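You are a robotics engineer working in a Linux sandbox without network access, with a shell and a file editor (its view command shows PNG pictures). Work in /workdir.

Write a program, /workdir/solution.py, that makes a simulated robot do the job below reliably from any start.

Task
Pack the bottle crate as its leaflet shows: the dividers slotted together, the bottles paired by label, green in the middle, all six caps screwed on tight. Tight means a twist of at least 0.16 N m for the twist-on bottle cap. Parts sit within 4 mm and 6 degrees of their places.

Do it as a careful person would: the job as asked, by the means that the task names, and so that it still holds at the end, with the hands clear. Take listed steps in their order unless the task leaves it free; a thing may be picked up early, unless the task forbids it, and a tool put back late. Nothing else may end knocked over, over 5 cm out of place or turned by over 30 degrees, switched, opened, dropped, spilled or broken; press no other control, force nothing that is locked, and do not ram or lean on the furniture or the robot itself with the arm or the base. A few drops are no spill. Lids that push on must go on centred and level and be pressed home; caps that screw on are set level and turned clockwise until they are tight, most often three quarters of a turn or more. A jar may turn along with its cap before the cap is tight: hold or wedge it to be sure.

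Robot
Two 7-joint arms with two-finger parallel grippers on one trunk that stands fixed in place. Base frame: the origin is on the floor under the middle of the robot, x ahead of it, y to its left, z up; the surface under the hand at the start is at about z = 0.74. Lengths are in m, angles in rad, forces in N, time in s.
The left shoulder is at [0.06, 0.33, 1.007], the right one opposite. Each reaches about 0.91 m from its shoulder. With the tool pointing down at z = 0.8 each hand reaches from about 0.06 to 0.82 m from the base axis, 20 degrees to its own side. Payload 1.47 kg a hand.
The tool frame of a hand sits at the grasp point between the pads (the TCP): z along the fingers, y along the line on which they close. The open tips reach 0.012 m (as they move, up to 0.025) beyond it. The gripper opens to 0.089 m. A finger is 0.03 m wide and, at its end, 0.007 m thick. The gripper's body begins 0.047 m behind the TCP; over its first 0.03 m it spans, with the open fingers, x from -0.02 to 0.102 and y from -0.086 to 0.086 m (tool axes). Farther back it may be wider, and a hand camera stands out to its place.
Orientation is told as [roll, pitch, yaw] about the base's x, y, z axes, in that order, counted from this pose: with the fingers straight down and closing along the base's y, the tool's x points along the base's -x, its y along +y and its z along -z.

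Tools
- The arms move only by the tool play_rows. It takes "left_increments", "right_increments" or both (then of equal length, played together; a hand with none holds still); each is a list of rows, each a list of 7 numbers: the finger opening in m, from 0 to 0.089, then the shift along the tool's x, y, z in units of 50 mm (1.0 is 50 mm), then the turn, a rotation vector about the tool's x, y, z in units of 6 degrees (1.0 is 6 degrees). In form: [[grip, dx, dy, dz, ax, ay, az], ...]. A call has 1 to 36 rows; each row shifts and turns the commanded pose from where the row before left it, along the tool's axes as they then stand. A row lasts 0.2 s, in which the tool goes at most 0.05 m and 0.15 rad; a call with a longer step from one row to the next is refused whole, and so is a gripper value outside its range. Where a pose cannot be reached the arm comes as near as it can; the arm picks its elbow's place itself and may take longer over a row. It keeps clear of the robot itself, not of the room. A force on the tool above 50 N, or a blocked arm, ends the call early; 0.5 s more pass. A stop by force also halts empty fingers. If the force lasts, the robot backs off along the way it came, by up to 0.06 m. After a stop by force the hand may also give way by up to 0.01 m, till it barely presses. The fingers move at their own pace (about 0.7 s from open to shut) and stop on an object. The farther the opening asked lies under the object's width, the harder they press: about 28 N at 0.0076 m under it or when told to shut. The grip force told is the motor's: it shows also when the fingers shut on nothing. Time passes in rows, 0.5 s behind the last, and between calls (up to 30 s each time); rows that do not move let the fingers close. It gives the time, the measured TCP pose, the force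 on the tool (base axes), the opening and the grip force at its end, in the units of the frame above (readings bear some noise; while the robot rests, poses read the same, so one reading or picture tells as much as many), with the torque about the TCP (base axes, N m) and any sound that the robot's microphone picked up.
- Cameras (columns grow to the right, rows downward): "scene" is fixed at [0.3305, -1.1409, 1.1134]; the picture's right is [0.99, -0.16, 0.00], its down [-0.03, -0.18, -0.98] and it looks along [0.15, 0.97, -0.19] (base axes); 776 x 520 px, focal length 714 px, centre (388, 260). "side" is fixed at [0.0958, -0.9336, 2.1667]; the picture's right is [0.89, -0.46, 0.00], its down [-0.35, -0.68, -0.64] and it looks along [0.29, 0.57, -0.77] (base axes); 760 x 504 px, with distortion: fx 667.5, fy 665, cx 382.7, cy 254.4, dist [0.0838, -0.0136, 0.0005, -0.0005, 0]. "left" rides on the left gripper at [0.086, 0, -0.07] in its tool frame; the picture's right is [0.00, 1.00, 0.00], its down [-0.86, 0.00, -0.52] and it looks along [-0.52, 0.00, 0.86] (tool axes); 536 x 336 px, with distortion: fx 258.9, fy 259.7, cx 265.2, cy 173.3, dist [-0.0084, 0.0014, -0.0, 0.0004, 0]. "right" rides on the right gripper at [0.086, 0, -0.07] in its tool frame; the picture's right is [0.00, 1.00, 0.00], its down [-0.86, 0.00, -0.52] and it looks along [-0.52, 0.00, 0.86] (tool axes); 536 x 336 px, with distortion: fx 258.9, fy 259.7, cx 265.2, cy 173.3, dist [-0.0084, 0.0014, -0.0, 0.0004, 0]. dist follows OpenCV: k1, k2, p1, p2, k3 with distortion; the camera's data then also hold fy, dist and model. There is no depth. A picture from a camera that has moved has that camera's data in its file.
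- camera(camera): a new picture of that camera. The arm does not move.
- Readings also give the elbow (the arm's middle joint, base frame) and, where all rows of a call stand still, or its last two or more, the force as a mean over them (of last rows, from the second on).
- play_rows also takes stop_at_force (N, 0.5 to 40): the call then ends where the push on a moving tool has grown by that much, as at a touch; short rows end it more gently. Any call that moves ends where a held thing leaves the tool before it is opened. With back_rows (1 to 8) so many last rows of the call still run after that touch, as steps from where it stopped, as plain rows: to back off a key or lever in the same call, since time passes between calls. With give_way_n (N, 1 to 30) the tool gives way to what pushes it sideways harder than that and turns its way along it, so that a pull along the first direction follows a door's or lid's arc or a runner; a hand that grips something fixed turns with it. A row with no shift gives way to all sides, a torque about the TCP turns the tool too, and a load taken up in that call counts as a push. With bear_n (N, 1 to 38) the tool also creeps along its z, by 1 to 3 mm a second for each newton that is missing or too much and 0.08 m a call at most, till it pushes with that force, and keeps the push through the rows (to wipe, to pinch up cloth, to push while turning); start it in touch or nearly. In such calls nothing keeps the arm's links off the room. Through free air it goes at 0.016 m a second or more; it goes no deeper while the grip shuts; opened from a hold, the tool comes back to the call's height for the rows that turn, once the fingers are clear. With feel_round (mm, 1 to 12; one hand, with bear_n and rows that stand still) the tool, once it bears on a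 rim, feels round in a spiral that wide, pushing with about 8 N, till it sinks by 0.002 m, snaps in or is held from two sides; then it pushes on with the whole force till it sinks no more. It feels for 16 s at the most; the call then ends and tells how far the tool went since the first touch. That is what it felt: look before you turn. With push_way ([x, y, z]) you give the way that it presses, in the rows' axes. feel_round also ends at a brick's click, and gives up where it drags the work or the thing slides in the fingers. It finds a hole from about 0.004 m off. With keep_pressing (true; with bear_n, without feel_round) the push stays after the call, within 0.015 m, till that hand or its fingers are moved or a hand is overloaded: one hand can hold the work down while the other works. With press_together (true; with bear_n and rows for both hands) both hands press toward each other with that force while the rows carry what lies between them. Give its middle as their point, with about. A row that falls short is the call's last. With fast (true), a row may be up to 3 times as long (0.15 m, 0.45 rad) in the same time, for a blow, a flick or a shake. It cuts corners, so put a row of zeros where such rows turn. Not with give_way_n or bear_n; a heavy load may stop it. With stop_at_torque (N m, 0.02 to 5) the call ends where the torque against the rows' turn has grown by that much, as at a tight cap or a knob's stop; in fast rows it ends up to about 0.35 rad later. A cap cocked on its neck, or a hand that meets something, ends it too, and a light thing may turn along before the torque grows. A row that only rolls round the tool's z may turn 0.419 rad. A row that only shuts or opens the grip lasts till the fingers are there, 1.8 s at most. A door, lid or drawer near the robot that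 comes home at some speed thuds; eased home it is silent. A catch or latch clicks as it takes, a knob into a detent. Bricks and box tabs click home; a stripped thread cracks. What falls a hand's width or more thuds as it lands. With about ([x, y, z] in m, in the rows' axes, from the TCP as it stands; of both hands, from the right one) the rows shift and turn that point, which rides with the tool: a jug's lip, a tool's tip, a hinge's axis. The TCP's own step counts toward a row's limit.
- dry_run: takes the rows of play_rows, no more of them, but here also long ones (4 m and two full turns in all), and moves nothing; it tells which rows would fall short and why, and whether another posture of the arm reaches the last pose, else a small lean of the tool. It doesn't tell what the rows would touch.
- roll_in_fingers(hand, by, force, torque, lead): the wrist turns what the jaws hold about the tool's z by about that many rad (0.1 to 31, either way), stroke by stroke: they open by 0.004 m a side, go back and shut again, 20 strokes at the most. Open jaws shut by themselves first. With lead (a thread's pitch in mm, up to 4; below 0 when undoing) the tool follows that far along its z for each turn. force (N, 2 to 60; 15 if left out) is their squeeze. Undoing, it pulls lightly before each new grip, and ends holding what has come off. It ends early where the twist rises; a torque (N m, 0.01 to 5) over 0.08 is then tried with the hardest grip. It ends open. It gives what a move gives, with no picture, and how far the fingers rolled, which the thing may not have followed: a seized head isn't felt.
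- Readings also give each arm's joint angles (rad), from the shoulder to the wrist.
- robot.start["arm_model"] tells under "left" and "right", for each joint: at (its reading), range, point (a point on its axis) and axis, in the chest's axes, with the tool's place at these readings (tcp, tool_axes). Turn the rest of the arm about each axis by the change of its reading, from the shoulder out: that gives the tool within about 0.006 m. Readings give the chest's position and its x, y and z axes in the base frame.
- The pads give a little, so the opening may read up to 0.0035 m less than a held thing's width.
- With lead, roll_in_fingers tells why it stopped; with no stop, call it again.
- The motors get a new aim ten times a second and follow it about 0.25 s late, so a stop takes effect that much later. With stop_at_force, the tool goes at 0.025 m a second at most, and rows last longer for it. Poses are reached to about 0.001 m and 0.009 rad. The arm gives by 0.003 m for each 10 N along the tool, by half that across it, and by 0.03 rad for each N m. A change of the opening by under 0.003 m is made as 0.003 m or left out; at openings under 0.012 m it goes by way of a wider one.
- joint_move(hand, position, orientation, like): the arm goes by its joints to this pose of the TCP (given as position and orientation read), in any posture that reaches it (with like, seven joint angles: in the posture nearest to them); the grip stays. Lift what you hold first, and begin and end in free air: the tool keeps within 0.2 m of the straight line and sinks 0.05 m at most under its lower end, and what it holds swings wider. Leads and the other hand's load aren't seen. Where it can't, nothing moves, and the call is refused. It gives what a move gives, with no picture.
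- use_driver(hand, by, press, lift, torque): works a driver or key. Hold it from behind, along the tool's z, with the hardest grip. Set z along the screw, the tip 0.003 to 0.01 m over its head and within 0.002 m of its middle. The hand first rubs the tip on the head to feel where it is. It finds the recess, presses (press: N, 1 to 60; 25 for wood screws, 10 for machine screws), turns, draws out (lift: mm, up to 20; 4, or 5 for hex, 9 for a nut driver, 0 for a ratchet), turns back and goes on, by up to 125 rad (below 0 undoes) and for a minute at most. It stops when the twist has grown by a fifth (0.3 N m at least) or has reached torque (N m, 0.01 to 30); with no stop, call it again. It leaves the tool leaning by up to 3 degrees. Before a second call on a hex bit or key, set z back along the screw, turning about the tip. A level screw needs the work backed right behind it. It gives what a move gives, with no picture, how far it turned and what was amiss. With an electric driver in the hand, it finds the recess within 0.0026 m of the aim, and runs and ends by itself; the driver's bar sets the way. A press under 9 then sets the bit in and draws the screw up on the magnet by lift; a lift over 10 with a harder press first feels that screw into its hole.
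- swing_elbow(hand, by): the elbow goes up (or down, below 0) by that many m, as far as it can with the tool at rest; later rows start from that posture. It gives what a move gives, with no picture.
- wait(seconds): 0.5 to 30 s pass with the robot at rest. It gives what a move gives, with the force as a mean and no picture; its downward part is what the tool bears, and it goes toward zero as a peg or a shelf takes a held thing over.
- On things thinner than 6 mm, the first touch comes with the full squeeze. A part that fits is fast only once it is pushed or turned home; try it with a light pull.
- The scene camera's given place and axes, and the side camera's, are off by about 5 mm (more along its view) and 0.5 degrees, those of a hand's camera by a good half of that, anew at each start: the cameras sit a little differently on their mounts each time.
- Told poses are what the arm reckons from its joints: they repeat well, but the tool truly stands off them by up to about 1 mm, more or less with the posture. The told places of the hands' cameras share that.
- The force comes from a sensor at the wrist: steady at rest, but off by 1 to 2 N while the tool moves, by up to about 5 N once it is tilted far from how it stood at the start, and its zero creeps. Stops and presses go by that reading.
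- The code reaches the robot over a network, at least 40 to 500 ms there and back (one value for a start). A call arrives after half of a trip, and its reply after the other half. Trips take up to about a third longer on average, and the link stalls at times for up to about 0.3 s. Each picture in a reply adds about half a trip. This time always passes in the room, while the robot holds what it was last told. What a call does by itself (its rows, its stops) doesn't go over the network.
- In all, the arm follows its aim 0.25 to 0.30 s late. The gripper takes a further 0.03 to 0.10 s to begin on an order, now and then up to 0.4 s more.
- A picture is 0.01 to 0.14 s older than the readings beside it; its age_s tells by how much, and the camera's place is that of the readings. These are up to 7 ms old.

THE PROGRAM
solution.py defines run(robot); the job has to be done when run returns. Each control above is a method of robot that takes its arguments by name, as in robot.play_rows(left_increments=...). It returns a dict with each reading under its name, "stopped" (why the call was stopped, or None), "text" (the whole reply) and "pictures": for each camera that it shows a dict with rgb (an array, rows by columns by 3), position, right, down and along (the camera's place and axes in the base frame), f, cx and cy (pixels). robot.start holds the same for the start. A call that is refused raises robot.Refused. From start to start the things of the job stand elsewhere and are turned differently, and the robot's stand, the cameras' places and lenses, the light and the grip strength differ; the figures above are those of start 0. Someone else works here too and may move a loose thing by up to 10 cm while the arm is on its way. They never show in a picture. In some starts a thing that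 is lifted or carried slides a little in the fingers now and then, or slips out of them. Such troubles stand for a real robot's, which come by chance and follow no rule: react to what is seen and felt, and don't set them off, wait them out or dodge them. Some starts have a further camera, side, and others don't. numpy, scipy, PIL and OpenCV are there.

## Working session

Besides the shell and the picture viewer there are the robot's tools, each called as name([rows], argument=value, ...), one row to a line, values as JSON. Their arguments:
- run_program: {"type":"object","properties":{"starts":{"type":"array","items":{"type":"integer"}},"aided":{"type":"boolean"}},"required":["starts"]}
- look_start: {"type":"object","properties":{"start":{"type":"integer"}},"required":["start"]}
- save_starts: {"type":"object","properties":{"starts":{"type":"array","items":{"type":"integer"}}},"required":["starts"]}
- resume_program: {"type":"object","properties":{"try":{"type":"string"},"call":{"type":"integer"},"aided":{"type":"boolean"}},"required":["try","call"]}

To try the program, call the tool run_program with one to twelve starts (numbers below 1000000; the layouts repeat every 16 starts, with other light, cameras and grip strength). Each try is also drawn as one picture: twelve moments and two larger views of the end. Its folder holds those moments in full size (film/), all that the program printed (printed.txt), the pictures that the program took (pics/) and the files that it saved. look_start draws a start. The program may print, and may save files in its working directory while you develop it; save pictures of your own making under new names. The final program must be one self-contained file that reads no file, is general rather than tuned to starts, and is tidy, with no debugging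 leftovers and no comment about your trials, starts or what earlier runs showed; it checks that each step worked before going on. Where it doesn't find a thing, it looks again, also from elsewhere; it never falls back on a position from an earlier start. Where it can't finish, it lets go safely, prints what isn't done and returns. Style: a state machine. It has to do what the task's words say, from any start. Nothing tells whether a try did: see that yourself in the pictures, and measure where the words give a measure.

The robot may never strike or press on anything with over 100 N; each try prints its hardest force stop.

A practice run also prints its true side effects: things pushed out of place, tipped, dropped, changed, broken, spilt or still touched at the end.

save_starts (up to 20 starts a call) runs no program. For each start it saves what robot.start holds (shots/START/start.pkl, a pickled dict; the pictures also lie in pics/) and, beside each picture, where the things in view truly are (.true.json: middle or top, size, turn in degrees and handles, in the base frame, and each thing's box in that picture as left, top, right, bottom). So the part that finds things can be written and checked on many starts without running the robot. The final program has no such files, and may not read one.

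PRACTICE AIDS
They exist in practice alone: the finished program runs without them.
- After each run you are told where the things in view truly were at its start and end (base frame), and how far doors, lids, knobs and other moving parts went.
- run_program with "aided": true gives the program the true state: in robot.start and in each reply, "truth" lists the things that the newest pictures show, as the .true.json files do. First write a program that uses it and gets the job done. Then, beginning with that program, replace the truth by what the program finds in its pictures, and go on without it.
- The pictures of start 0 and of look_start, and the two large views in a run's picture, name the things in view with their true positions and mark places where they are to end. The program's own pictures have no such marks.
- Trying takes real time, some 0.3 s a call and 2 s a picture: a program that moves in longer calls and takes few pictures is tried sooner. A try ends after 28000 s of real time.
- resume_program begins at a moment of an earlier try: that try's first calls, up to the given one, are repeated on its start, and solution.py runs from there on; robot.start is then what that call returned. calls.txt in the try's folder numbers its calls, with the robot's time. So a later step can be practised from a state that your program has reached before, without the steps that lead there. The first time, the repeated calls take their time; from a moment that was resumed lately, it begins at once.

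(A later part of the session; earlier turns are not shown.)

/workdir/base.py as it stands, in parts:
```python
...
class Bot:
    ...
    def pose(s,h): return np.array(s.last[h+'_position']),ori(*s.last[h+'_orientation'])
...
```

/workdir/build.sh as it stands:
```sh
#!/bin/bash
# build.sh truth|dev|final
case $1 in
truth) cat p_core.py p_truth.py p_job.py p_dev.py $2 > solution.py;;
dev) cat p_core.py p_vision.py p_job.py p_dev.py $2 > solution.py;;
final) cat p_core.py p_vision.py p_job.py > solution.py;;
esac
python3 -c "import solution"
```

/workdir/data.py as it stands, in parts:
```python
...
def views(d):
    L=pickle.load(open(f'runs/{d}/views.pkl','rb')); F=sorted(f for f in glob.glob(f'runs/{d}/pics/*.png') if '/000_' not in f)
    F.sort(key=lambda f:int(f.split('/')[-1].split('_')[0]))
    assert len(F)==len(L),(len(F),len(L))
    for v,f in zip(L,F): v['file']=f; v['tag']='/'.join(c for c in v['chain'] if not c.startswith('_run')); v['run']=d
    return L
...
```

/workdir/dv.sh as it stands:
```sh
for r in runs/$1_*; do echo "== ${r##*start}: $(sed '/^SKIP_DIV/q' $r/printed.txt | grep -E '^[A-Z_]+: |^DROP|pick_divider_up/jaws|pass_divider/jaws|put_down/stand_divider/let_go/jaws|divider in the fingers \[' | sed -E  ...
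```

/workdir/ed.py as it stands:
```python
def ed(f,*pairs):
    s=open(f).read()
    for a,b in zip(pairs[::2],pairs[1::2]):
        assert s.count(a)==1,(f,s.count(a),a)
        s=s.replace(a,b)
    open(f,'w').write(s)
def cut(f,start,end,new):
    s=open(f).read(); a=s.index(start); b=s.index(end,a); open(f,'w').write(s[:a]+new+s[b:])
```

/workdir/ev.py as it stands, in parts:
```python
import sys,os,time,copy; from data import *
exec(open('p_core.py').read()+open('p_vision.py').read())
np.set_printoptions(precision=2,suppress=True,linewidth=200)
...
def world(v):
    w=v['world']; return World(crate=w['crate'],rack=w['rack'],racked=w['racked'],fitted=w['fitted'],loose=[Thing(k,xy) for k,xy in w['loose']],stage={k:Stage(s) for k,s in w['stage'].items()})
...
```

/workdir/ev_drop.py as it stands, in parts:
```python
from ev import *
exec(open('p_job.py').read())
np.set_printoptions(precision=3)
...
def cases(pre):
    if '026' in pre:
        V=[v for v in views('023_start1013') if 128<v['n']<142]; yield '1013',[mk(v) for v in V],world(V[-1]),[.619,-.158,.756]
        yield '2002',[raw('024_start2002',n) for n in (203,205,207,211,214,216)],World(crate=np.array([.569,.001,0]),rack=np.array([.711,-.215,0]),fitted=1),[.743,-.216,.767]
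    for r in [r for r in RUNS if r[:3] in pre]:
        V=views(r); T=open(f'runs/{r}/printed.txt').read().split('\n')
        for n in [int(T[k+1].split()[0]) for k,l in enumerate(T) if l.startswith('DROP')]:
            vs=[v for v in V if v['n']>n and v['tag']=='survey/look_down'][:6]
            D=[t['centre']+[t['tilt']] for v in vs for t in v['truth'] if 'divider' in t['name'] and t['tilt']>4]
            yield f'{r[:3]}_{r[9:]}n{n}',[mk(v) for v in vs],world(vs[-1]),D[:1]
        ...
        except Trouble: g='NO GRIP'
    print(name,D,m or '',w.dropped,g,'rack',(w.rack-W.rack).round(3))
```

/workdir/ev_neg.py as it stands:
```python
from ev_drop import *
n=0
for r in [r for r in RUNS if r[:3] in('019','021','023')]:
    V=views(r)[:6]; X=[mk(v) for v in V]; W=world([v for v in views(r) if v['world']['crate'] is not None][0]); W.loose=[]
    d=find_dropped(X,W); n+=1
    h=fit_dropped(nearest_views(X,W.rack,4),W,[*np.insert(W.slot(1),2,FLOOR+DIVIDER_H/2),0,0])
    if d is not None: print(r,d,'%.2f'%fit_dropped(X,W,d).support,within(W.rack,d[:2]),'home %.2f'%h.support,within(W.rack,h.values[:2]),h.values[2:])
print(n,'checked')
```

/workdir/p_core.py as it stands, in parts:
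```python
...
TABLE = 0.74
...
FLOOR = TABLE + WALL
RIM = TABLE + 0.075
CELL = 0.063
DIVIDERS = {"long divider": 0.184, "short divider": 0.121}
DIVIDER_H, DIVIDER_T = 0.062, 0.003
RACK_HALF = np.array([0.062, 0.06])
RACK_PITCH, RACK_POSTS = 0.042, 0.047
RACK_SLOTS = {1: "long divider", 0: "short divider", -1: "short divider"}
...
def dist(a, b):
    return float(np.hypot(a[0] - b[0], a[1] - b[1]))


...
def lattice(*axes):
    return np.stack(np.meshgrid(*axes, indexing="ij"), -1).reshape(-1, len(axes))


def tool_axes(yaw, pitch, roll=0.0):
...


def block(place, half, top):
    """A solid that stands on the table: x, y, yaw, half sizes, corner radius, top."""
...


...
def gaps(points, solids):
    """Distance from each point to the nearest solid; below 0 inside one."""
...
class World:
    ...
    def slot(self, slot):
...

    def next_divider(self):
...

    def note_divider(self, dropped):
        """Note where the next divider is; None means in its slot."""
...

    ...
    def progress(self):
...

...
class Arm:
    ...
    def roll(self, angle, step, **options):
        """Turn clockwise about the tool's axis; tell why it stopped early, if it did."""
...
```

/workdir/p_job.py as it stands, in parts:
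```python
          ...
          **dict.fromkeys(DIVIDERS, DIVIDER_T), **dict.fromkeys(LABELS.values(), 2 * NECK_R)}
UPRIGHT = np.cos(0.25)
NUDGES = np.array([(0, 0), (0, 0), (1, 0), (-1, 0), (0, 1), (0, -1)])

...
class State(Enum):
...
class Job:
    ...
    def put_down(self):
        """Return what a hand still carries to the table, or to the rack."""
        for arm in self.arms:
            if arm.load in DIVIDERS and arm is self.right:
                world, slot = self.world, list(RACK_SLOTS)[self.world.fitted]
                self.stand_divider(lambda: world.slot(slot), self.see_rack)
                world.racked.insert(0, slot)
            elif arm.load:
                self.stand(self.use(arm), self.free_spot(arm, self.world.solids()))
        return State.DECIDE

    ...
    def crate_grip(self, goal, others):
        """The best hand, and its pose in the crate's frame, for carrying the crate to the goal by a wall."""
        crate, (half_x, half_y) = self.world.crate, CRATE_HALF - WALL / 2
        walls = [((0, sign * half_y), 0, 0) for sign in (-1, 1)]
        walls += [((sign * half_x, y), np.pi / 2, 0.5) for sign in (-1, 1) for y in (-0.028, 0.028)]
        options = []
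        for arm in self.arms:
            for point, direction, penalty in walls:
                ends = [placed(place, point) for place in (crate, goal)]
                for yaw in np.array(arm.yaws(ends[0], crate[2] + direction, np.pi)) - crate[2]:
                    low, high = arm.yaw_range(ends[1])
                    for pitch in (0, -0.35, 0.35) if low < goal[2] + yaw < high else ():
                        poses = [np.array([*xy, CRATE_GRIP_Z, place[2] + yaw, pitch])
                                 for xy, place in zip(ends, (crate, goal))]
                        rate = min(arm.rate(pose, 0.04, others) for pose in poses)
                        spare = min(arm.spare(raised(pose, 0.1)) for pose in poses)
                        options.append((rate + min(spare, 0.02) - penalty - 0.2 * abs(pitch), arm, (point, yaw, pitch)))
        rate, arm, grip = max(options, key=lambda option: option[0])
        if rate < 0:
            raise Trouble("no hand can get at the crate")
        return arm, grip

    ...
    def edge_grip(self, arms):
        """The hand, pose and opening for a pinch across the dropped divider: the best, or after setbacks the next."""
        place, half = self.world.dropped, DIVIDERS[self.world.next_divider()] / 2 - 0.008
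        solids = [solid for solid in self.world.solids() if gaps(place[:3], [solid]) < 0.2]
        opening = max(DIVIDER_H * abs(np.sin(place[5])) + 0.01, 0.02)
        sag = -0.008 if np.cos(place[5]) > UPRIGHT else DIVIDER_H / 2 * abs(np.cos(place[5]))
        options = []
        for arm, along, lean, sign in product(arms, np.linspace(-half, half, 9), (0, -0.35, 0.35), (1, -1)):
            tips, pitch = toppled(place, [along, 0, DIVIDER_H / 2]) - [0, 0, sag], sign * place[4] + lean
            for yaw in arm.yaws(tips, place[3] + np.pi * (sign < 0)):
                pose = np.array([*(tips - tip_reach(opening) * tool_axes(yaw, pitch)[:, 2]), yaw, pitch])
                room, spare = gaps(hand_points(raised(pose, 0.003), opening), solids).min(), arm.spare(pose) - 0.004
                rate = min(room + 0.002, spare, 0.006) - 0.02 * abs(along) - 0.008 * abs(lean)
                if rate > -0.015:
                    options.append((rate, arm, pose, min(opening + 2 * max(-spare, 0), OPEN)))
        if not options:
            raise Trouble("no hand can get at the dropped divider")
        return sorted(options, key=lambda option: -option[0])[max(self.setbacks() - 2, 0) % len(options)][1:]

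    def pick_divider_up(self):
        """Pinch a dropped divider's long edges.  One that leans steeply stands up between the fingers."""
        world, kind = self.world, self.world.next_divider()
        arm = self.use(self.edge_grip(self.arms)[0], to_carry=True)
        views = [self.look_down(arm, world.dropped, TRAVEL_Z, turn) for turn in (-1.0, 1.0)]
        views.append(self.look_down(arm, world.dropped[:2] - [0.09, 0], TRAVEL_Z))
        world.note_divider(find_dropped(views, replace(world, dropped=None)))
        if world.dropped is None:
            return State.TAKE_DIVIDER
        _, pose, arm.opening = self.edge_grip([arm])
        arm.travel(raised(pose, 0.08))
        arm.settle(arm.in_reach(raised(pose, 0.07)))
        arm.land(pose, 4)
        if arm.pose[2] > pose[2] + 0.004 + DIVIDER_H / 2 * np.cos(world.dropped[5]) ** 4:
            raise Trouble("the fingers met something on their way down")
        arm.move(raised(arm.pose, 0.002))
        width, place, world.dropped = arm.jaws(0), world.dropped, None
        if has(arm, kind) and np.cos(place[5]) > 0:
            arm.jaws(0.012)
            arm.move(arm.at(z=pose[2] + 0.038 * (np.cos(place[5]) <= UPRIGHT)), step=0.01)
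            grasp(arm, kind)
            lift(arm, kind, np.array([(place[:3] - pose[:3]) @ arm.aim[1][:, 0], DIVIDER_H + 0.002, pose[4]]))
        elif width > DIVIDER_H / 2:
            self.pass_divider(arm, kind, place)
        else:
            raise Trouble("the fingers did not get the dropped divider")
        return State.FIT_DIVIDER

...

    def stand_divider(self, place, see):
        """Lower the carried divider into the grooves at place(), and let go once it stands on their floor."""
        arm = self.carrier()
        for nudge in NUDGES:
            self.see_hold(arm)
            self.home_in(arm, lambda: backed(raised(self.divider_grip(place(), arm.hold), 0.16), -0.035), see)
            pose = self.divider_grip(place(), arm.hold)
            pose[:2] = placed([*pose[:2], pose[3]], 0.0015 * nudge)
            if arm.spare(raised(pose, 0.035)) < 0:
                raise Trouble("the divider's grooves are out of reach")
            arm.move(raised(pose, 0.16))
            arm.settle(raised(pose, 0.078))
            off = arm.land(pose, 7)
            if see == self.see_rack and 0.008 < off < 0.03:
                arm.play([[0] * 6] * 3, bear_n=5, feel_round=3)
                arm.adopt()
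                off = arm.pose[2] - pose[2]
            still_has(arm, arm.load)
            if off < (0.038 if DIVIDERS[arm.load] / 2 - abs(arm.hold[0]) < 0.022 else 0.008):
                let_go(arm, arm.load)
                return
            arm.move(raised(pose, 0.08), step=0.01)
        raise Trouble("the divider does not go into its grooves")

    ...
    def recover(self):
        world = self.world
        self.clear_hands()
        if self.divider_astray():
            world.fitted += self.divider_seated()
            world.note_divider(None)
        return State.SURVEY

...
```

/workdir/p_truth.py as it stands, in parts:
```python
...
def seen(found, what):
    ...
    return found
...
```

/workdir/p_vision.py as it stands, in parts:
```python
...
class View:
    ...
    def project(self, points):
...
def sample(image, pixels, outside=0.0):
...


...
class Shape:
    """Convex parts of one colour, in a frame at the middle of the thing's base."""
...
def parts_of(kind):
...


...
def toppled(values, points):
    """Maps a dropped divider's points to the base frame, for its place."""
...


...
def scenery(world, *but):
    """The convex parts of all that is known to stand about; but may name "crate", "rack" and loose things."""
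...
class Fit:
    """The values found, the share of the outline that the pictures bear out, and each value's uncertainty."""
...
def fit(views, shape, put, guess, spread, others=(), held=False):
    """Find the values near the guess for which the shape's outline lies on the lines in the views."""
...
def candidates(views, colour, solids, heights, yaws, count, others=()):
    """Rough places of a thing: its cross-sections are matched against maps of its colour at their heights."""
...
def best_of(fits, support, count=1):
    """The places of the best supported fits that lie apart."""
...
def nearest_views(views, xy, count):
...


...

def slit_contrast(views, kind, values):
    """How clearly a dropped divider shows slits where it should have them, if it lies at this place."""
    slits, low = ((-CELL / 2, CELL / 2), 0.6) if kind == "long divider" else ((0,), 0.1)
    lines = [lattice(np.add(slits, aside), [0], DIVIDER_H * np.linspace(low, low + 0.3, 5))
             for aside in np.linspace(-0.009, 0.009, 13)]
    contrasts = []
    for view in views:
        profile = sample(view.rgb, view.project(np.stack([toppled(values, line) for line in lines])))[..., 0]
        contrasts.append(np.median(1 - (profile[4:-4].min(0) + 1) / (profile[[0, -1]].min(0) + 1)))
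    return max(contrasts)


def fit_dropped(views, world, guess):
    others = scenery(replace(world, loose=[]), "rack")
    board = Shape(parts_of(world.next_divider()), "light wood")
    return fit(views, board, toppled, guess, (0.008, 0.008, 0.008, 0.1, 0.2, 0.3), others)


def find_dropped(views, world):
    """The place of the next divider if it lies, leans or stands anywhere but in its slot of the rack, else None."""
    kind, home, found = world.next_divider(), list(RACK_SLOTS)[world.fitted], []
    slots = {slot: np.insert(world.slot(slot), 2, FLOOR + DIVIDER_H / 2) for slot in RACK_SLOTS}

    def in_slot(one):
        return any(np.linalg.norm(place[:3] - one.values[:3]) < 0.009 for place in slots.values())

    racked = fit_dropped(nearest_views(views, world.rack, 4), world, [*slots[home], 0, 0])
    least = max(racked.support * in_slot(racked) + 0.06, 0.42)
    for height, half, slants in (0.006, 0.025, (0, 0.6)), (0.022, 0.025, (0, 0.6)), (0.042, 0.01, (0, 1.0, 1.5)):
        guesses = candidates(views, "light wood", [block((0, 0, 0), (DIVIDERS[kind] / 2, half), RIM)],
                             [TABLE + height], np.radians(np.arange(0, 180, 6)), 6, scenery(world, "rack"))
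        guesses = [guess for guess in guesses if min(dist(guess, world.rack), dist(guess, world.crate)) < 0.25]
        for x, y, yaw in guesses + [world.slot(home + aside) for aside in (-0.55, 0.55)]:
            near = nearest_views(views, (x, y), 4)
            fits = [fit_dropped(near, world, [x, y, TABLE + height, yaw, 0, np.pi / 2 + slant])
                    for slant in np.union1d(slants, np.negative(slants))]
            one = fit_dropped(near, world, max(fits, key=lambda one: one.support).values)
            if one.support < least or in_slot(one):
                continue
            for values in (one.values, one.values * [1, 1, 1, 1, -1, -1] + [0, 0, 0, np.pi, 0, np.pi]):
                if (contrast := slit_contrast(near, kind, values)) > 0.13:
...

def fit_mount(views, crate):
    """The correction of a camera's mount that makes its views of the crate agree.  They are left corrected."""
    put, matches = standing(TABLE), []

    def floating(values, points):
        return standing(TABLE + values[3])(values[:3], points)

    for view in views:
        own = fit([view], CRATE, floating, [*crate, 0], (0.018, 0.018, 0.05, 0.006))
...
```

View /workdir/pics/m.png

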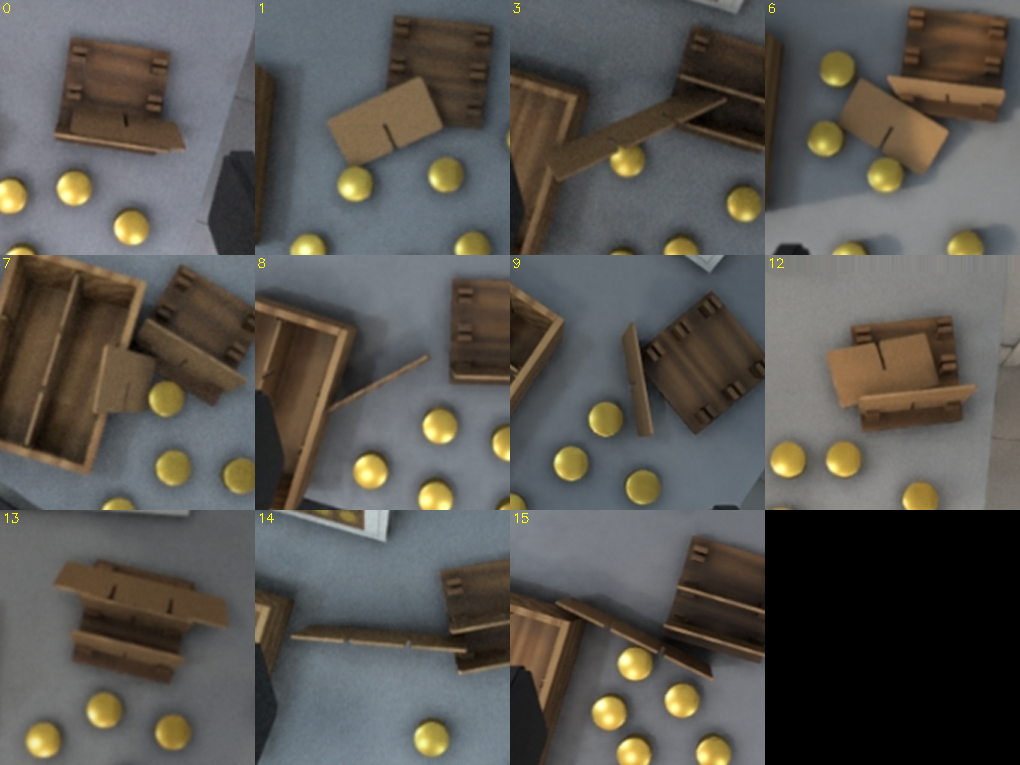

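```bash
cd /workdir && awk '$1+0>=117 && $1+0<=135 || $1+0>=185 && $1+0<=197' runs/028_start13/printed.txt | sed 's/ q \[[^]]*\]//; s/ T \[[^]]*\]//; s/pick_divider_up/P/' | cut -c1-170; python3 - <<'E'
from ev import *
np.set_printoptions(precision=3)
last=None
for v in views('028_start13'):
    if 100<v['n']<230:
        D=[(t['name'][0],*np.round(np.array(t['centre'])*1e3).astype(int).tolist(),t['tilt']) for t in v['truth'] if 'divider' in t['name']]
        if len(D)==3 and D!=last: print(v['n'],v['tag'],D); last=D
E
```

```text
117 220 P/settle/move R [0.6687, -0.3055, 0.8599] [0, 0, -98] F [0.1, -0.4, 0.3] w 0.056 0.1 
118 225 P/land/move R [0.6684, -0.3057, 0.7789] [0, 0, -98] F [0.1, -0.2, 0.5] w 0.056 0.0 
119 226 P/move R [0.6684, -0.3058, 0.7812] [0, 0, -98] F [-0.1, -0.4, 0.3] w 0.056 0.0 
120 231 P/jaws R [0.6684, -0.3058, 0.7816] [0, 0, -98] F [0.5, -0.4, 0.5] w 0.0436 27.9 
121 233 P/pass_divider/move R [0.6689, -0.305, 0.7959] [0, 0, -98] F [0.1, -0.2, -1.0] w 0.0436 28.5 
122 237 P/pass_divider/travel/move R [0.4817, -0.1338, 0.9905] [0, -1, -180] F [0.4, -0.3, -1.1] w 0.0432 27.9 
123 239 P/pass_divider/face_inward/swing L [0.521, 0.3304, 1.0497] [124, 90, -146] F [-1.0, -1.9, -0.7] w 0.0887 0.1 
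124 245 P/pass_divider/settle/move L [0.5184, -0.0597, 1.0197] [0, 90, 90] F [-0.9, -1.9, -0.8] w 0.036 0.1 heard: thud, thud
125 246 P/pass_divider/settle/move L [0.5195, -0.0607, 1.0201] [135, 90, -136] F [-1.0, -1.9, -0.7] w 0.036 0.0 
126 248 P/pass_divider/roll L [0.5195, -0.0607, 1.0211] [90, 0, -180] F [-1.0, -2.0, -0.8] w 0.036 0.0 
127 250 P/pass_divider/blocked/<genexpr>/move R [0.4815, -0.1271, 0.9901] [0, -1, -180] F [-0.7, -0.2, 0.3] w 0.0059 28.0 stopped in row 4 (right hand): the force on the 
128 251 P/pass_divider/blocked/<genexpr>/move R [0.4818, -0.1231, 0.9894] [0, -1, -180] F [-0.1, -0.2, 0.4] w 0.0059 27.7 stopped in row 3 (right hand): the force on the 
129 255 P/pass_divider/draw_back/move L [0.522, 0.0458, 1.0194] [16, 90, 107] F [-1.3, -2.0, -1.1] w 0.036 0.0 
130 259 P/pass_divider/park/travel/move L [0.5492, 0.4267, 1.079] [0, 0, 91] F [0.3, -0.3, 0.2] w 0.036 0.0 
131 260 P/pass_divider/park/swing L [0.5502, 0.4197, 1.08] [0, 0, 135] F [0.3, -0.1, 0.3] w 0.036 0.1 
132 265 P/pass_divider/travel/move R [0.6693, -0.3051, 0.8608] [0, 0, -98] F [0.0, -0.1, 0.4] w 0.0059 28.1 
133 268 P/pass_divider/land/move R [0.669, -0.3054, 0.809] [0, 0, -98] F [-0.1, 0.1, 1.2] w 0.0059 28.1 stopped in row 12 (right hand): TOUCH
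134 269 recover/clear_hands/jaws R [0.669, -0.3055, 0.8089] [0, 0, -98] F [0.0, -0.1, 0.6] w 0.018 0.0 
135 272 recover/clear_hands/park/travel/move R [0.5508, -0.4199, 1.0812] [0, 0, -98] F [0.7, -0.2, 0.4] w 0.018 0.1 
185 376 P/settle/move R [0.6587, -0.3868, 0.8741] [0, 1, 82] F [-0.1, -0.3, 0.0] w 0.0196 0.1 
186 377 P/settle/move R [0.6586, -0.387, 0.874] [0, 0, 82] F [-0.5, 0.3, -0.1] w 0.0196 0.0 
187 382 P/land/move R [0.6597, -0.3869, 0.7948] [0, 0, 82] F [-0.2, -0.2, 0.0] w 0.0196 0.1 
188 383 P/move R [0.6597, -0.387, 0.7969] [0, 0, 82] F [-0.3, -0.3, 0.1] w 0.0196 0.0 
189 384 P/jaws R [0.6597, -0.3869, 0.7968] [0, 0, 82] F [-0.5, -0.3, 0.3] w 0.0029 25.0 
190 385 P/jaws R [0.6598, -0.3869, 0.7968] [0, 0, 82] F [-0.3, -0.2, 0.1] w 0.0121 0.0 
191 386 P/move R [0.6594, -0.387, 0.8043] [0, 0, 82] F [-0.4, -0.1, -0.2] w 0.0121 0.1 
192 387 P/grasp/jaws R [0.6595, -0.3872, 0.8045] [0, 0, 82] F [-0.3, 0.0, -0.1] w 0.0029 24.8 
193 388 P/lift/move R [0.6594, -0.3873, 0.82] [0, 0, 82] F [-0.2, -0.1, 0.0] w 0.0029 24.5 
194 391 see_hold/use/park/travel/move R [0.5497, -0.4209, 1.079] [0, 0, 82] F [-0.3, 0.3, -0.2] w 0.0029 24.6 
196 394 fit_divider/stand_divider/see_hold/travel/move R [0.605, -0.0013, 1.0009] [0, 0, 180] F [-0.2, -0.1, 0.3] w 0.0029 24.6 
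197 398 fit_divider/fit_divider/stand_divider/see_hold/move L [0.5201, 0.171, 1.0154] [-1, 77, 90] F [-0.9, -1.8, -0.4] w 0.0887 0.1 
103 survey/look_down [('l', 671, -306, 787, 45), ('s', 609, -294, 779, 0), ('s', 650, -300, 779, 4)]
144 survey/look_down [('l', 671, -304, 771, 1), ('s', 528, -378, 757, 92), ('s', 633, -295, 741, 90)]
198 fit_divider/fit_divider/stand_divider/see_hold [('l', 521, -1, 967, 0), ('s', 528, -378, 757, 92), ('s', 633, -295, 741, 90)]
202 fit_divider/fit_divider/stand_divider/home_in [('l', 575, -44, 939, 0), ('s', 528, -378, 757, 92), ('s', 633, -295, 741, 90)]
216 take_divider/look_down [('l', 541, -44, 779, 0), ('s', 528, -378, 757, 92), ('s', 633, -295, 741, 90)]
```

```bash
cd /workdir && python3 - <<'E'
from ed import *
cut('p_vision.py','def slit_contrast','def fit_mount','''def slit_contrast(views, kind, values):
    """How clearly a dropped divider shows slits where it should have them, if it lies at this place."""
    slits, low = ((-CELL / 2, CELL / 2), 0.6) if kind == "long divider" else ((0,), 0.1)
    lines = [lattice(np.add(slits, aside), [0], DIVIDER_H * np.linspace(low, low + 0.3, 5))
             for aside in np.linspace(-0.009, 0.009, 13)]
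    contrasts = []
    for view in views:
        profile = sample(view.rgb, view.project(np.stack([toppled(values, line) for line in lines])))[..., 0]
        contrasts.append(np.median(1 - (profile[4:-4].min(0) + 1) / (profile[[0, -1]].min(0) + 1)))
    return max(contrasts)


def fit_dropped(views, world, guess):
    """A divider's place near the guess.  Its face is lighter than the rack only where it is turned up to the light."""
    board = Shape(parts_of(world.next_divider()), "wood" if np.cos(guess[5]) > UPRIGHT else "light wood")
    others = scenery(replace(world, loose=[]), "rack")
    return fit(views, board, toppled, guess, (0.008, 0.008, 0.008, 0.1, 0.2, 0.3), others)


def dropped_guesses(views, world):
    """Rough places of a dropped divider, in groups that differ only in their roll."""
    length, home = DIVIDERS[world.next_divider()], list(RACK_SLOTS)[world.fitted]

    def search(colour, half, heights, others):
        guesses = candidates(views, colour, [block((0, 0, 0), (length / 2, half), RIM)], np.add(TABLE, heights),
                             np.radians(np.arange(0, 180, 6)), 6, others)
        return [guess for guess in guesses if min(dist(guess, world.rack), dist(guess, world.crate)) < 0.25]

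    for x, y, yaw in search("wood", 0.004, [0.002, DIVIDER_H - 0.002], scenery(world)):
        yield [[x, y, TABLE + DIVIDER_H / 2, yaw, 0, roll] for roll in (-0.2, 0, 0.2)]
    beside = [world.slot(home + aside) for aside in (-0.55, 0.55)]
    for height, half, slants in (0.006, 0.025, (0, 0.6)), (0.022, 0.025, (0, 0.6)), (0.042, 0.01, (0, 1.0, 1.5)):
        rolls = np.pi / 2 + np.union1d(slants, np.negative(slants))
        for x, y, yaw in search("light wood", half, [height], scenery(world, "rack")) + beside:
            yield [[x, y, TABLE + height, yaw, 0, roll] for roll in rolls]


def find_dropped(views, world):
    """The place of the next divider if it lies, leans or stands anywhere but in its slot of the rack, else None."""
    slots, found = [np.insert(world.slot(slot), 2, FLOOR + DIVIDER_H / 2) for slot in RACK_SLOTS], []

    def in_slot(one):
        return any(np.linalg.norm(slot[:3] - one.values[:3]) < 0.009 for slot in slots)

    racked = fit_dropped(nearest_views(views, world.rack, 4), world, [*slots[world.fitted], 0, 0])
    least = max(racked.support * in_slot(racked) + 0.06, 0.42)
    for guesses in dropped_guesses(views, world):
        near = nearest_views(views, guesses[0], 4)
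        best = max((fit_dropped(near, world, guess) for guess in guesses), key=lambda one: one.support)
        best = fit_dropped(near, world, best.values)
        if best.support < least or in_slot(best):
            continue
        for values in (best.values, best.values * [1, 1, 1, 1, -1, -1] + [0, 0, 0, np.pi, 0, np.pi]):
            contrast = 0.2 if np.cos(values[5]) > UPRIGHT else slit_contrast(near, world.next_divider(), values)
            if contrast > 0.13:
                found.append(Fit(values, best.support + min(contrast, 0.2) + 0.1 * contrast, best.doubt))
    return next(iter(best_of(found, 0.72)), None)


''')
ed('p_job.py','''UPRIGHT = np.cos(0.25)
''','','''                if rate > -0.015:
''','''                if rate > -0.015 and gaps(pinched @ tool_axes(yaw, pitch).T + pose[:3], solids).min() > 0:
''','''        options = []
        for arm, along, lean''','''        pinched, options = lattice([-0.015, 0, 0.015], np.linspace(-opening, opening, 17) / 2, [0.005]), []
        for arm, along, lean''','elif width > DIVIDER_H / 2:','elif width > 0.8 * DIVIDER_H:')
ed('p_core.py','''RACK_HALF =''','''UPRIGHT = np.cos(0.25)
RACK_HALF =''')
s=open('ev_drop.py').read()
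s=s.replace("if 'divider' in t['name'] and t['tilt']>4]","if 'divider' in t['name'] and (t['tilt']>4 or abs(t['centre'][2]-.779)>.003)]").replace("print(name,D,m or '',w.dropped,g,'rack',(w.rack-W.rack).round(3))","print(name,m or '',('OK %d'%D[0][3] if D and w.dropped is not None and np.linalg.norm(w.dropped[:3]-D[0][:3])<.007 and abs(np.degrees(np.arccos(np.cos(w.dropped[4])*np.cos(w.dropped[5])))-D[0][3])<12 else (D,w.dropped)),g[:2],end=' | ')")
open('ev_drop.py','w').write(s)
E
export OMP_NUM_THREADS=1 OPENBLAS_NUM_THREADS=1; (python3 ev_drop.py 028 > /tmp/a.txt &  python3 ev_drop.py 026 027; echo; python3 ev_neg.py; wait); cat /tmp/a.txt
```

```text
023_start6 [ 0.693 -0.271  0.782  4.696  0.016  0.014] 0.63 [ 0.041 -0.012] home 0.62 [0.041 0.001] [ 0.781  1.545  0.006 -0.008]
36 checked
028_0n124  OK 75 r  | 028_0n204  ([[0.677, -0.2, 0.777, 21]], array([ 0.85 , -0.045,  0.779,  4.841,  0.137,  2.534])) NO | 028_1n68  ([], array([ 0.704, -0.247,  0.782,  4.628, -0.003,  0.062])) r  | 028_1n135  ([[0.691, -0.277, 0.797, 0]], None)  | 028_1n194  OK 73 r  | 028_12n93  OK 11 r  | 028_12n219  OK 93 r  | 028_13n84  OK 45 r  | 028_14n69  ([[0.619, -0.109, 0.775, 3]], array([ 0.612, -0.074,  0.767,  1.802,  0.054, -0.005])) l  | 028_15n98  OK 1 r  | 028_3n92  ([[0.649, -0.122, 0.812, 30]], None)  | 028_4n69  OK 105 l  | 028_4n183  OK 107 l  | 028_4n263  OK 91 r  | 028_6n85  ([], None)  | 028_6n144  OK 81 r  | 028_7n114  OK 95 l  | 028_7n192  ([[0.575, -0.046, 0.797, 78]], array([0.835, 0.005, 0.776, 4.736, 0.174, 2.573])) NO | 028_8n114  ([], None)  | 028_8n182  OK 10 r  | 028_9n86  OK 115 r  | 028_9n200  OK 64 l  | 028_9n283  OK 0 l  | Traceback (most recent call last):
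  File "/workdir/ev_drop.py", line 25, in <module>
    print(name,m or '',('OK %d'%D[0][3] if D and w.dropped is not None and np.linalg.norm(w.dropped[:3]-D[0][:3])<.007 and abs(np.degrees(np.arccos(np.cos(w.dropped[4])*np.cos(w.dropped[5])))-D[0][3])<12 else (D,w.dropped)),g[:2],end=' | ')
                                                                                                        ~~~~^^^^
TypeError: 'float' object is not subscriptable
```

```bash
cd /workdir && python3 - <<'E'
from ed import *
ed('p_vision.py','''        return [guess for guess in guesses if min(dist(guess, world.rack), dist(guess, world.crate)) < 0.25]
''','''        return [guess for guess in guesses
                if any(dist(guess, place) < 0.25 and guess[0] < place[0] + 0.11 for place in (world.rack, world.crate))]
''')
E
cat > prep_back.py <<'E'

def PREP(j):
    fd=j.fit_divider; done=[]
    def fit_divider():
        if j.world.fitted in done: return fd()
        done.append(j.world.fitted); print('PUTBACK: yes'); return State.PUT_DOWN
    j.fit_divider=fit_divider
    d=j.decide; seen=[]
    def decide():
        p=j.world.progress(); print('progress',p)
        if p in(12,15,17) and p not in seen: seen.append(p); print('RESURVEY: at',p); return State.RECOVER
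        return d()
    j.decide=decide
E
./build.sh dev prep_back.py; awk 'length>120{print FILENAME": "FNR}' p_core.py p_vision.py p_job.py
```

```text
(no output)
```

run_program(starts=[1001,1015,617,1012], aided=true)

```text
start 1001: the program ran to its end; ended at 1318 s after 685 calls; force stops 0; side effects: none; picture: runs/029_start1001/film.png
truly, at the start (base frame, m): bottle crate middle [0.604, 0.13, 0.777], turned 53.0 degrees; long divider middle [0.714, -0.149, 0.779], turned -107.0 degrees; short divider middle [0.633, -0.125, 0.779], turned -107.0 degrees; short divider middle [0.673, -0.137, 0.779], turned -107.0 degrees; ripe mango bottle middle [0.685, 0.301, 0.814], turned 173.0 degrees; ripe mango bottle middle [0.588, 0.463, 0.814], turned -70.0 degrees; green mango bottle middle [0.48, 0.398, 0.814], turned -2.0 degrees; green mango bottle middle [0.72, 0.498, 0.814], turned 134.0 degrees; mango milk bottle middle [0.774, 0.416, 0.814], turned 87.0 degrees; mango milk bottle middle [0.596, 0.316, 0.814], turned -17.0 degrees; twist-on bottle cap middle [0.401, 0.154, 0.748], turned -14.0 degrees; twist-on bottle cap middle [0.402, -0.122, 0.748], turned -76.0 degrees; twist-on bottle cap middle [0.442, -0.206, 0.748], turned -83.0 degrees; twist-on bottle cap middle [0.55, -0.075, 0.748], turned -91.0 degrees; twist-on bottle cap middle [0.4, -0.043, 0.748], turned -179.0 degrees; twist-on bottle cap middle [0.485, -0.072, 0.748], turned -124.0 degrees
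truly, at the end (base frame, m): bottle crate middle [0.5, 0.088, 0.777], turned 0.0 degrees; long divider middle [0.5, 0.087, 0.779], turned -180.0 degrees; short divider middle [0.469, 0.087, 0.779], turned -90.0 degrees; short divider middle [0.532, 0.087, 0.779], turned -90.0 degrees; ripe mango bottle middle [0.563, 0.119, 0.822], turned 113.0 degrees; ripe mango bottle middle [0.565, 0.055, 0.822], turned -122.0 degrees; green mango bottle middle [0.501, 0.056, 0.822], turned -11.0 degrees; green mango bottle middle [0.5, 0.119, 0.822], turned 108.0 degrees; mango milk bottle middle [0.437, 0.117, 0.822], turned 61.0 degrees; mango milk bottle middle [0.436, 0.057, 0.822], turned -52.0 degrees; twist-on bottle cap middle [0.436, 0.057, 0.891], turned -33.0 degrees; twist-on bottle cap middle [0.5, 0.119, 0.891], turned -159.0 degrees; twist-on bottle cap middle [0.437, 0.117, 0.891], turned -101.0 degrees; twist-on bottle cap middle [0.501, 0.056, 0.891], turned -109.0 degrees; twist-on bottle cap middle [0.563, 0.119, 0.891], turned 166.0 degrees; twist-on bottle cap middle [0.565, 0.055, 0.891], turned 147.0 degrees
.4] 
685 1318 finish/clear_hands/park/swing R [0.5501, -0.4202, 1.08] [0, 0, -135] F [0.4, -0.3, -0.3] T [0.05, 0.08, -0.02] w 0.089 0.1 q [-0.0, 0.1, -0.2, 1.6, 0.0, 1.4, -1.0] 
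The crate is packed and all six caps are tight.
                                                                                                                                                                                                                                                                                                                                                                                                                                                                                                                                                                                                                                                                                                                                                                                                                                                                                                                                                                                                                                                                                                                                                                                                                                                                                                                                                                                                                                                                                                                                                                                                                                                                                                                                                                                                                                                                                                                                                                                                                                                                                                                                                                                                                                                                                        troubles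 {12: 1, 15: 1, 17: 1} calls 685 pics 122 clock 1317.8 real 1290

start 1015: the program ran to its end; ended at 1124 s after 671 calls; force stops 0; side effects: none; picture: runs/029_start1015/film.png
truly, at the start (base frame, m): bottle crate middle [0.673, 0.116, 0.777], turned 6.0 degrees; long divider middle [0.746, -0.082, 0.779], turned -88.0 degrees; short divider middle [0.662, -0.085, 0.779], turned -88.0 degrees; short divider middle [0.704, -0.083, 0.779], turned -88.0 degrees; ripe mango bottle middle [0.687, 0.37, 0.814], turned 29.0 degrees; ripe mango bottle middle [0.632, 0.489, 0.814], turned 87.0 degrees; green mango bottle middle [0.552, 0.411, 0.814], turned 81.0 degrees; green mango bottle middle [0.778, 0.51, 0.814], turned -110.0 degrees; mango milk bottle middle [0.847, 0.41, 0.814], turned -83.0 degrees; mango milk bottle middle [0.542, 0.289, 0.814], turned 42.0 degrees; twist-on bottle cap middle [0.456, -0.042, 0.748], turned -117.0 degrees; twist-on bottle cap middle [0.451, -0.123, 0.748], turned -94.0 degrees; twist-on bottle cap middle [0.457, -0.255, 0.748], turned -137.0 degrees; twist-on bottle cap middle [0.461, 0.154, 0.748], turned 109.0 degrees; twist-on bottle cap middle [0.593, -0.091, 0.748], turned 122.0 degrees; twist-on bottle cap middle [0.568, -0.215, 0.748], turned -162.0 degrees
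truly, at the end (base frame, m): bottle crate middle [0.55, 0.032, 0.777], turned 17.0 degrees; long divider middle [0.55, 0.032, 0.779], turned -163.0 degrees; short divider middle [0.521, 0.022, 0.779], turned -73.0 degrees; short divider middle [0.58, 0.041, 0.779], turned -73.0 degrees; ripe mango bottle middle [0.6, 0.079, 0.822], turned -57.0 degrees; ripe mango bottle middle [0.619, 0.022, 0.822], turned 56.0 degrees; green mango bottle middle [0.558, 0.003, 0.822], turned 73.0 degrees; green mango bottle middle [0.54, 0.062, 0.822], turned 172.0 degrees; mango milk bottle middle [0.48, 0.044, 0.822], turned -179.0 degrees; mango milk bottle middle [0.499, -0.017, 0.822], turned 36.0 degrees; twist-on bottle cap middle [0.6, 0.079, 0.891], turned -118.0 degrees; twist-on bottle cap middle [0.558, 0.003, 0.891], turned -113.0 degrees; twist-on bottle cap middle [0.499, -0.017, 0.891], turned -171.0 degrees; twist-on bottle cap middle [0.619, 0.022, 0.891], turned -117.0 degrees; twist-on bottle cap middle [0.48, 0.044, 0.891], turned 108.0 degrees; twist-on bottle cap middle [0.54, 0.062, 0.891], turned 111.0 degrees
.3] 
671 1124 finish/clear_hands/park/swing R [0.5499, -0.4205, 1.0795] [0, 0, -135] F [0.2, 0.1, -0.2] T [0.0, 0.0, -0.01] w 0.0888 0.0 q [-0.4, 0.1, 0.2, 1.6, -0.0, 1.4, -1.0] 
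The crate is packed and all six caps are tight.
                                                                                                                                                                                                                                                                                                                                                                                                                                                                                                                                                                                                                                                                                                                                                                                                                                                                                                                                                                                                                                                                                                                                                                                                                                                                                                                                                                                                                                                                                                                                                                                                                                                                                                                                                                                                                                                                                                                                                                                                                                                                                                                                                                                                                                                                                        troubles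 {12: 1, 15: 1, 17: 1} calls 671 pics 121 clock 1124.3 real 1083

start 617: the program ran to its end; ended at 1314 s after 707 calls; force stops 0; side effects: none; picture: runs/029_start617/film.png
truly, at the start (base frame, m): bottle crate middle [0.604, 0.13, 0.777], turned 53.0 degrees; long divider middle [0.714, -0.15, 0.779], turned -107.0 degrees; short divider middle [0.633, -0.125, 0.779], turned -107.0 degrees; short divider middle [0.673, -0.138, 0.779], turned -107.0 degrees; ripe mango bottle middle [0.685, 0.301, 0.814], turned 173.0 degrees; ripe mango bottle middle [0.588, 0.462, 0.814], turned -70.0 degrees; green mango bottle middle [0.48, 0.398, 0.814], turned -2.0 degrees; green mango bottle middle [0.72, 0.498, 0.814], turned 134.0 degrees; mango milk bottle middle [0.774, 0.416, 0.814], turned 87.0 degrees; mango milk bottle middle [0.596, 0.316, 0.814], turned -17.0 degrees; twist-on bottle cap middle [0.401, 0.154, 0.748], turned -14.0 degrees; twist-on bottle cap middle [0.402, -0.122, 0.748], turned -76.0 degrees; twist-on bottle cap middle [0.442, -0.207, 0.748], turned -83.0 degrees; twist-on bottle cap middle [0.55, -0.076, 0.748], turned -91.0 degrees; twist-on bottle cap middle [0.4, -0.043, 0.748], turned -179.0 degrees; twist-on bottle cap middle [0.485, -0.072, 0.748], turned -124.0 degrees
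truly, at the end (base frame, m): bottle crate middle [0.5, 0.092, 0.777], turned 0.0 degrees; long divider middle [0.5, 0.092, 0.779], turned -180.0 degrees; short divider middle [0.469, 0.092, 0.779], turned -90.0 degrees; short divider middle [0.532, 0.092, 0.779], turned -90.0 degrees; ripe mango bottle middle [0.564, 0.123, 0.822], turned 97.0 degrees; ripe mango bottle middle [0.563, 0.06, 0.822], turned -122.0 degrees; green mango bottle middle [0.501, 0.062, 0.822], turned -31.0 degrees; green mango bottle middle [0.501, 0.123, 0.822], turned 107.0 degrees; mango milk bottle middle [0.438, 0.123, 0.822], turned 62.0 degrees; mango milk bottle middle [0.437, 0.061, 0.822], turned -60.0 degrees; twist-on bottle cap middle [0.437, 0.061, 0.891], turned -43.0 degrees; twist-on bottle cap middle [0.501, 0.123, 0.891], turned -160.0 degrees; twist-on bottle cap middle [0.438, 0.123, 0.891], turned -157.0 degrees; twist-on bottle cap middle [0.501, 0.062, 0.891], turned -109.0 degrees; twist-on bottle cap middle [0.564, 0.123, 0.891], turned 167.0 degrees; twist-on bottle cap middle [0.563, 0.06, 0.891], turned 127.0 degrees
1314 finish/clear_hands/park/swing R [0.5505, -0.4207, 1.0796] [0, 0, -135] F [0.4, -0.2, 0.3] T [0.03, 0.08, -0.02] w 0.0888 0.0 q [-0.0, 0.1, -0.1, 1.6, 0.0, 1.4, -1.0] 
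The crate is packed and all six caps are tight.
                                                                                                                                                                                                                                                                                                                                                                                                                                                                                                                                                                                                                                                                                                                                                                                                                                                                                                                                                                                                                                                                                                                                                                                                                                                                                                                                                                                                                                                                                                                                                                                                                                                                                                                                                                                                                                                                                                                                                                                                                                                                                                                                                                                                                                                                                        troubles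 {12: 1, 14: 1, 15: 1, 17: 1} calls 707 pics 134 clock 1313.9 real 1262

start 1012: the program ran to its end; ended at 1492 s after 717 calls; force stops 0; side effects: none; picture: runs/029_start1012/film.png
truly, at the start (base frame, m): bottle crate middle [0.537, 0.0, 0.777], turned -96.0 degrees; long divider middle [0.645, -0.298, 0.779], turned -88.0 degrees; short divider middle [0.561, -0.301, 0.779], turned -88.0 degrees; short divider middle [0.603, -0.299, 0.779], turned -88.0 degrees; ripe mango bottle middle [0.627, 0.187, 0.814], turned -64.0 degrees; ripe mango bottle middle [0.432, 0.377, 0.814], turned 8.0 degrees; green mango bottle middle [0.367, 0.13, 0.814], turned -2.0 degrees; green mango bottle middle [0.741, 0.326, 0.814], turned 8.0 degrees; mango milk bottle middle [0.545, 0.287, 0.814], turned -176.0 degrees; mango milk bottle middle [0.465, 0.164, 0.814], turned -155.0 degrees; twist-on bottle cap middle [0.361, -0.024, 0.748], turned 110.0 degrees; twist-on bottle cap middle [0.376, -0.249, 0.748], turned -18.0 degrees; twist-on bottle cap middle [0.355, -0.361, 0.748], turned -68.0 degrees; twist-on bottle cap middle [0.563, -0.177, 0.748], turned 1.0 degrees; twist-on bottle cap middle [0.487, -0.245, 0.748], turned -21.0 degrees; twist-on bottle cap middle [0.42, -0.365, 0.748], turned -172.0 degrees
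truly, at the end (base frame, m): bottle crate middle [0.535, -0.001, 0.777], turned -179.0 degrees; long divider middle [0.535, -0.002, 0.779], turned -179.0 degrees; short divider middle [0.504, -0.002, 0.779], turned -89.0 degrees; short divider middle [0.566, -0.001, 0.779], turned 91.0 degrees; ripe mango bottle middle [0.598, 0.03, 0.822], turned -142.0 degrees; ripe mango bottle middle [0.598, -0.032, 0.822], turned -38.0 degrees; green mango bottle middle [0.537, -0.031, 0.822], turned 23.0 degrees; green mango bottle middle [0.536, 0.03, 0.822], turned 8.0 degrees; mango milk bottle middle [0.473, 0.031, 0.822], turned 150.0 degrees; mango milk bottle middle [0.471, -0.033, 0.822], turned 161.0 degrees; twist-on bottle cap middle [0.598, -0.032, 0.891], turned -121.0 degrees; twist-on bottle cap middle [0.536, 0.03, 0.891], turned -109.0 degrees; twist-on bottle cap middle [0.473, 0.031, 0.891], turned 168.0 degrees; twist-on bottle cap middle [0.598, 0.03, 0.891], turned -25.0 degrees; twist-on bottle cap middle [0.537, -0.031, 0.891], turned -92.0 degrees; twist-on bottle cap middle [0.471, -0.033, 0.891], turned 124.0 degrees
finish/clear_hands/park/swing R [0.5496, -0.4199, 1.0794] [0, 0, -135] F [1.0, -0.6, 1.6] T [0.04, 0.15, -0.01] w 0.0888 0.1 q [-0.2, 0.1, -0.0, 1.6, 0.0, 1.4, -1.0] 
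The crate is packed and all six caps are tight.
                                                                                                                                                                                                                                                                                                                                                                                                                                                                                                                                                                                                                                                                                                                                                                                                                                                                                                                                                                                                                                                                                                                                                                                                                                                                                                                                                                                                                                                                                                                                                                                                                                                                                                                                                                                                                                                                                                                                                                                                                                                                                                                                                                                                                                                                                        troubles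 {0: 1, 2: 1, 12: 1, 15: 1, 17: 1} calls 717 pics 146 clock 1491.5 real 1440
```

```bash
cd /workdir; for r in runs/029_*; do echo == $r; grep -E "^[A-Z_]+: |put_down/stand_divider" $r/printed.txt | grep -v "see_hold\|home_in\|settle\|let_go\|stand_divider/move\|PUTBACK\|RESURVEY" | sed -E 's/ F \[.* q \[[^]]*\]//; s/put_down\/stand_divider//; s/stopped in row [0-9]* \(right hand\)//' | cut -c1-150; done
```

```text
== runs/029_start1001
99 202 /land/move R [0.7155, -0.1527, 0.8297] [0, 0, -107] : TOUCH
100 217  R [0.7154, -0.1507, 0.8115] [0, 0, -107] the right tool went since the first touch: [-0.0003, 0.0013, -0.018] | : it sank and bears again, or
146 308 /land/move R [0.6675, -0.1648, 0.8108] [0, 0, -107] : TOUCH
194 403 /land/move R [0.6293, -0.1535, 0.8283] [0, 1, -107] : TOUCH
195 422  R [0.6308, -0.1528, 0.8122] [0, 1, -107] the right tool went since the first touch: [0.0026, 0.001, 0.0]
== runs/029_start1012
81 171 /land/move R [0.6464, -0.3002, 0.8343] [0, -1, 92] : TOUCH
82 188  R [0.6438, -0.2995, 0.8333] [-1, -1, 93] the right tool went since the first touch: [-0.0022, -0.0006, -0.0006]
PUT_DOWN: the right hand fell short by 0.008 m and 0.02 rad
159 351 /land/move R [0.6016, -0.27, 0.8291] [0, 0, 91] : TOUCH
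160 368  R [0.6012, -0.2688, 0.8112] [0, 0, 88] the right tool went since the first touch: [-0.0006, 0.0015, -0.018] | : it sank and bears again, or i
206 474 /land/move R [0.5525, -0.3274, 0.8294] [0, 0, -91] : TOUCH
207 491  R [0.556, -0.3266, 0.8283] [0, 1, -89] the right tool went since the first touch: [0.003, 0.0009, -0.0013]
PUT_DOWN: the right hand fell short by 0.009 m and 0.02 rad
== runs/029_start1015
102 190 /land/move R [0.7203, -0.0833, 0.8113] [0, 0, -88] : TOUCH
152 279 /land/move R [0.6796, -0.1112, 0.8118] [0, 0, -87] : TOUCH
200 368 /land/move R [0.6383, -0.1136, 0.8115] [0, 0, -87] : TOUCH
== runs/029_start617
97 187 /land/move R [0.7131, -0.1491, 0.83] [0, 0, -107] : TOUCH
98 204  R [0.7158, -0.1491, 0.83] [0, 0, -107] the right tool went since the first touch: [0.0023, 0.0001, 0.0]
110 230 /land/move R [0.7203, -0.1509, 0.8156] [0, 0, -107] : TOUCH
156 316 /land/move R [0.6738, -0.1634, 0.8122] [0, 0, -107] : TOUCH
204 406 /land/move R [0.634, -0.1507, 0.829] [0, 0, -107] : TOUCH
205 423  R [0.6369, -0.1509, 0.8288] [0, 0, -108] the right tool went since the first touch: [0.0031, 0.0, -0.0002]
218 448 /land/move R [0.6389, -0.149, 0.8287] [0, 0, -107] : TOUCH
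219 467  R [0.6399, -0.1532, 0.8111] [1, 0, -107] the right tool went since the first touch: [0.001, -0.0034, 0.0001]
TAKE_CAP: the cap is not seen
```

```bash
cd /workdir && python3 - <<'E'
from ed import *
ed('p_job.py','''    def stand_divider(self, place, see):
        """Lower the carried divider into the grooves at place(), and let go once it stands on their floor."""
''','''    def stand_divider(self, place, see, narrow=False):
        """Lower the carried divider into the grooves at place(), and let go once it stands on their floor.

        Narrow grooves are felt for.  A divider held by its end slides the last of the way, as the fingers meet the rim.
        """
''','if see == self.see_rack and 0.008','if narrow and 0.008','lambda: world.slot(slot), self.see_rack)','lambda: world.slot(slot), self.see_rack, narrow=True)',
'                world.racked.insert(0, slot)\n','                world.note_divider(None)\n')
E
./build.sh final; awk 'length>120{print FILENAME": "FNR}' solution.py; wc -l solution.py; python3 -m pyflakes solution.py 2>&1 | head; python3 - <<'E'
import ast,re,collections
s=open('solution.py').read(); t=ast.parse(s)
names=[n.name for n in ast.walk(t) if isinstance(n,(ast.FunctionDef,ast.ClassDef))]+[x.id for n in t.body if isinstance(n,ast.Assign) for x in ast.walk(n.targets[0]) if isinstance(x,ast.Name)]
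print([n for n in names if len(re.findall(r'\b'+n+r'\b',s,re.I))<2])
E
mkdir -p bak2; cp p_core.py p_vision.py p_job.py solution.py bak2/
```

```text
1886 solution.py
python3.13: No module named pyflakes
[]
```

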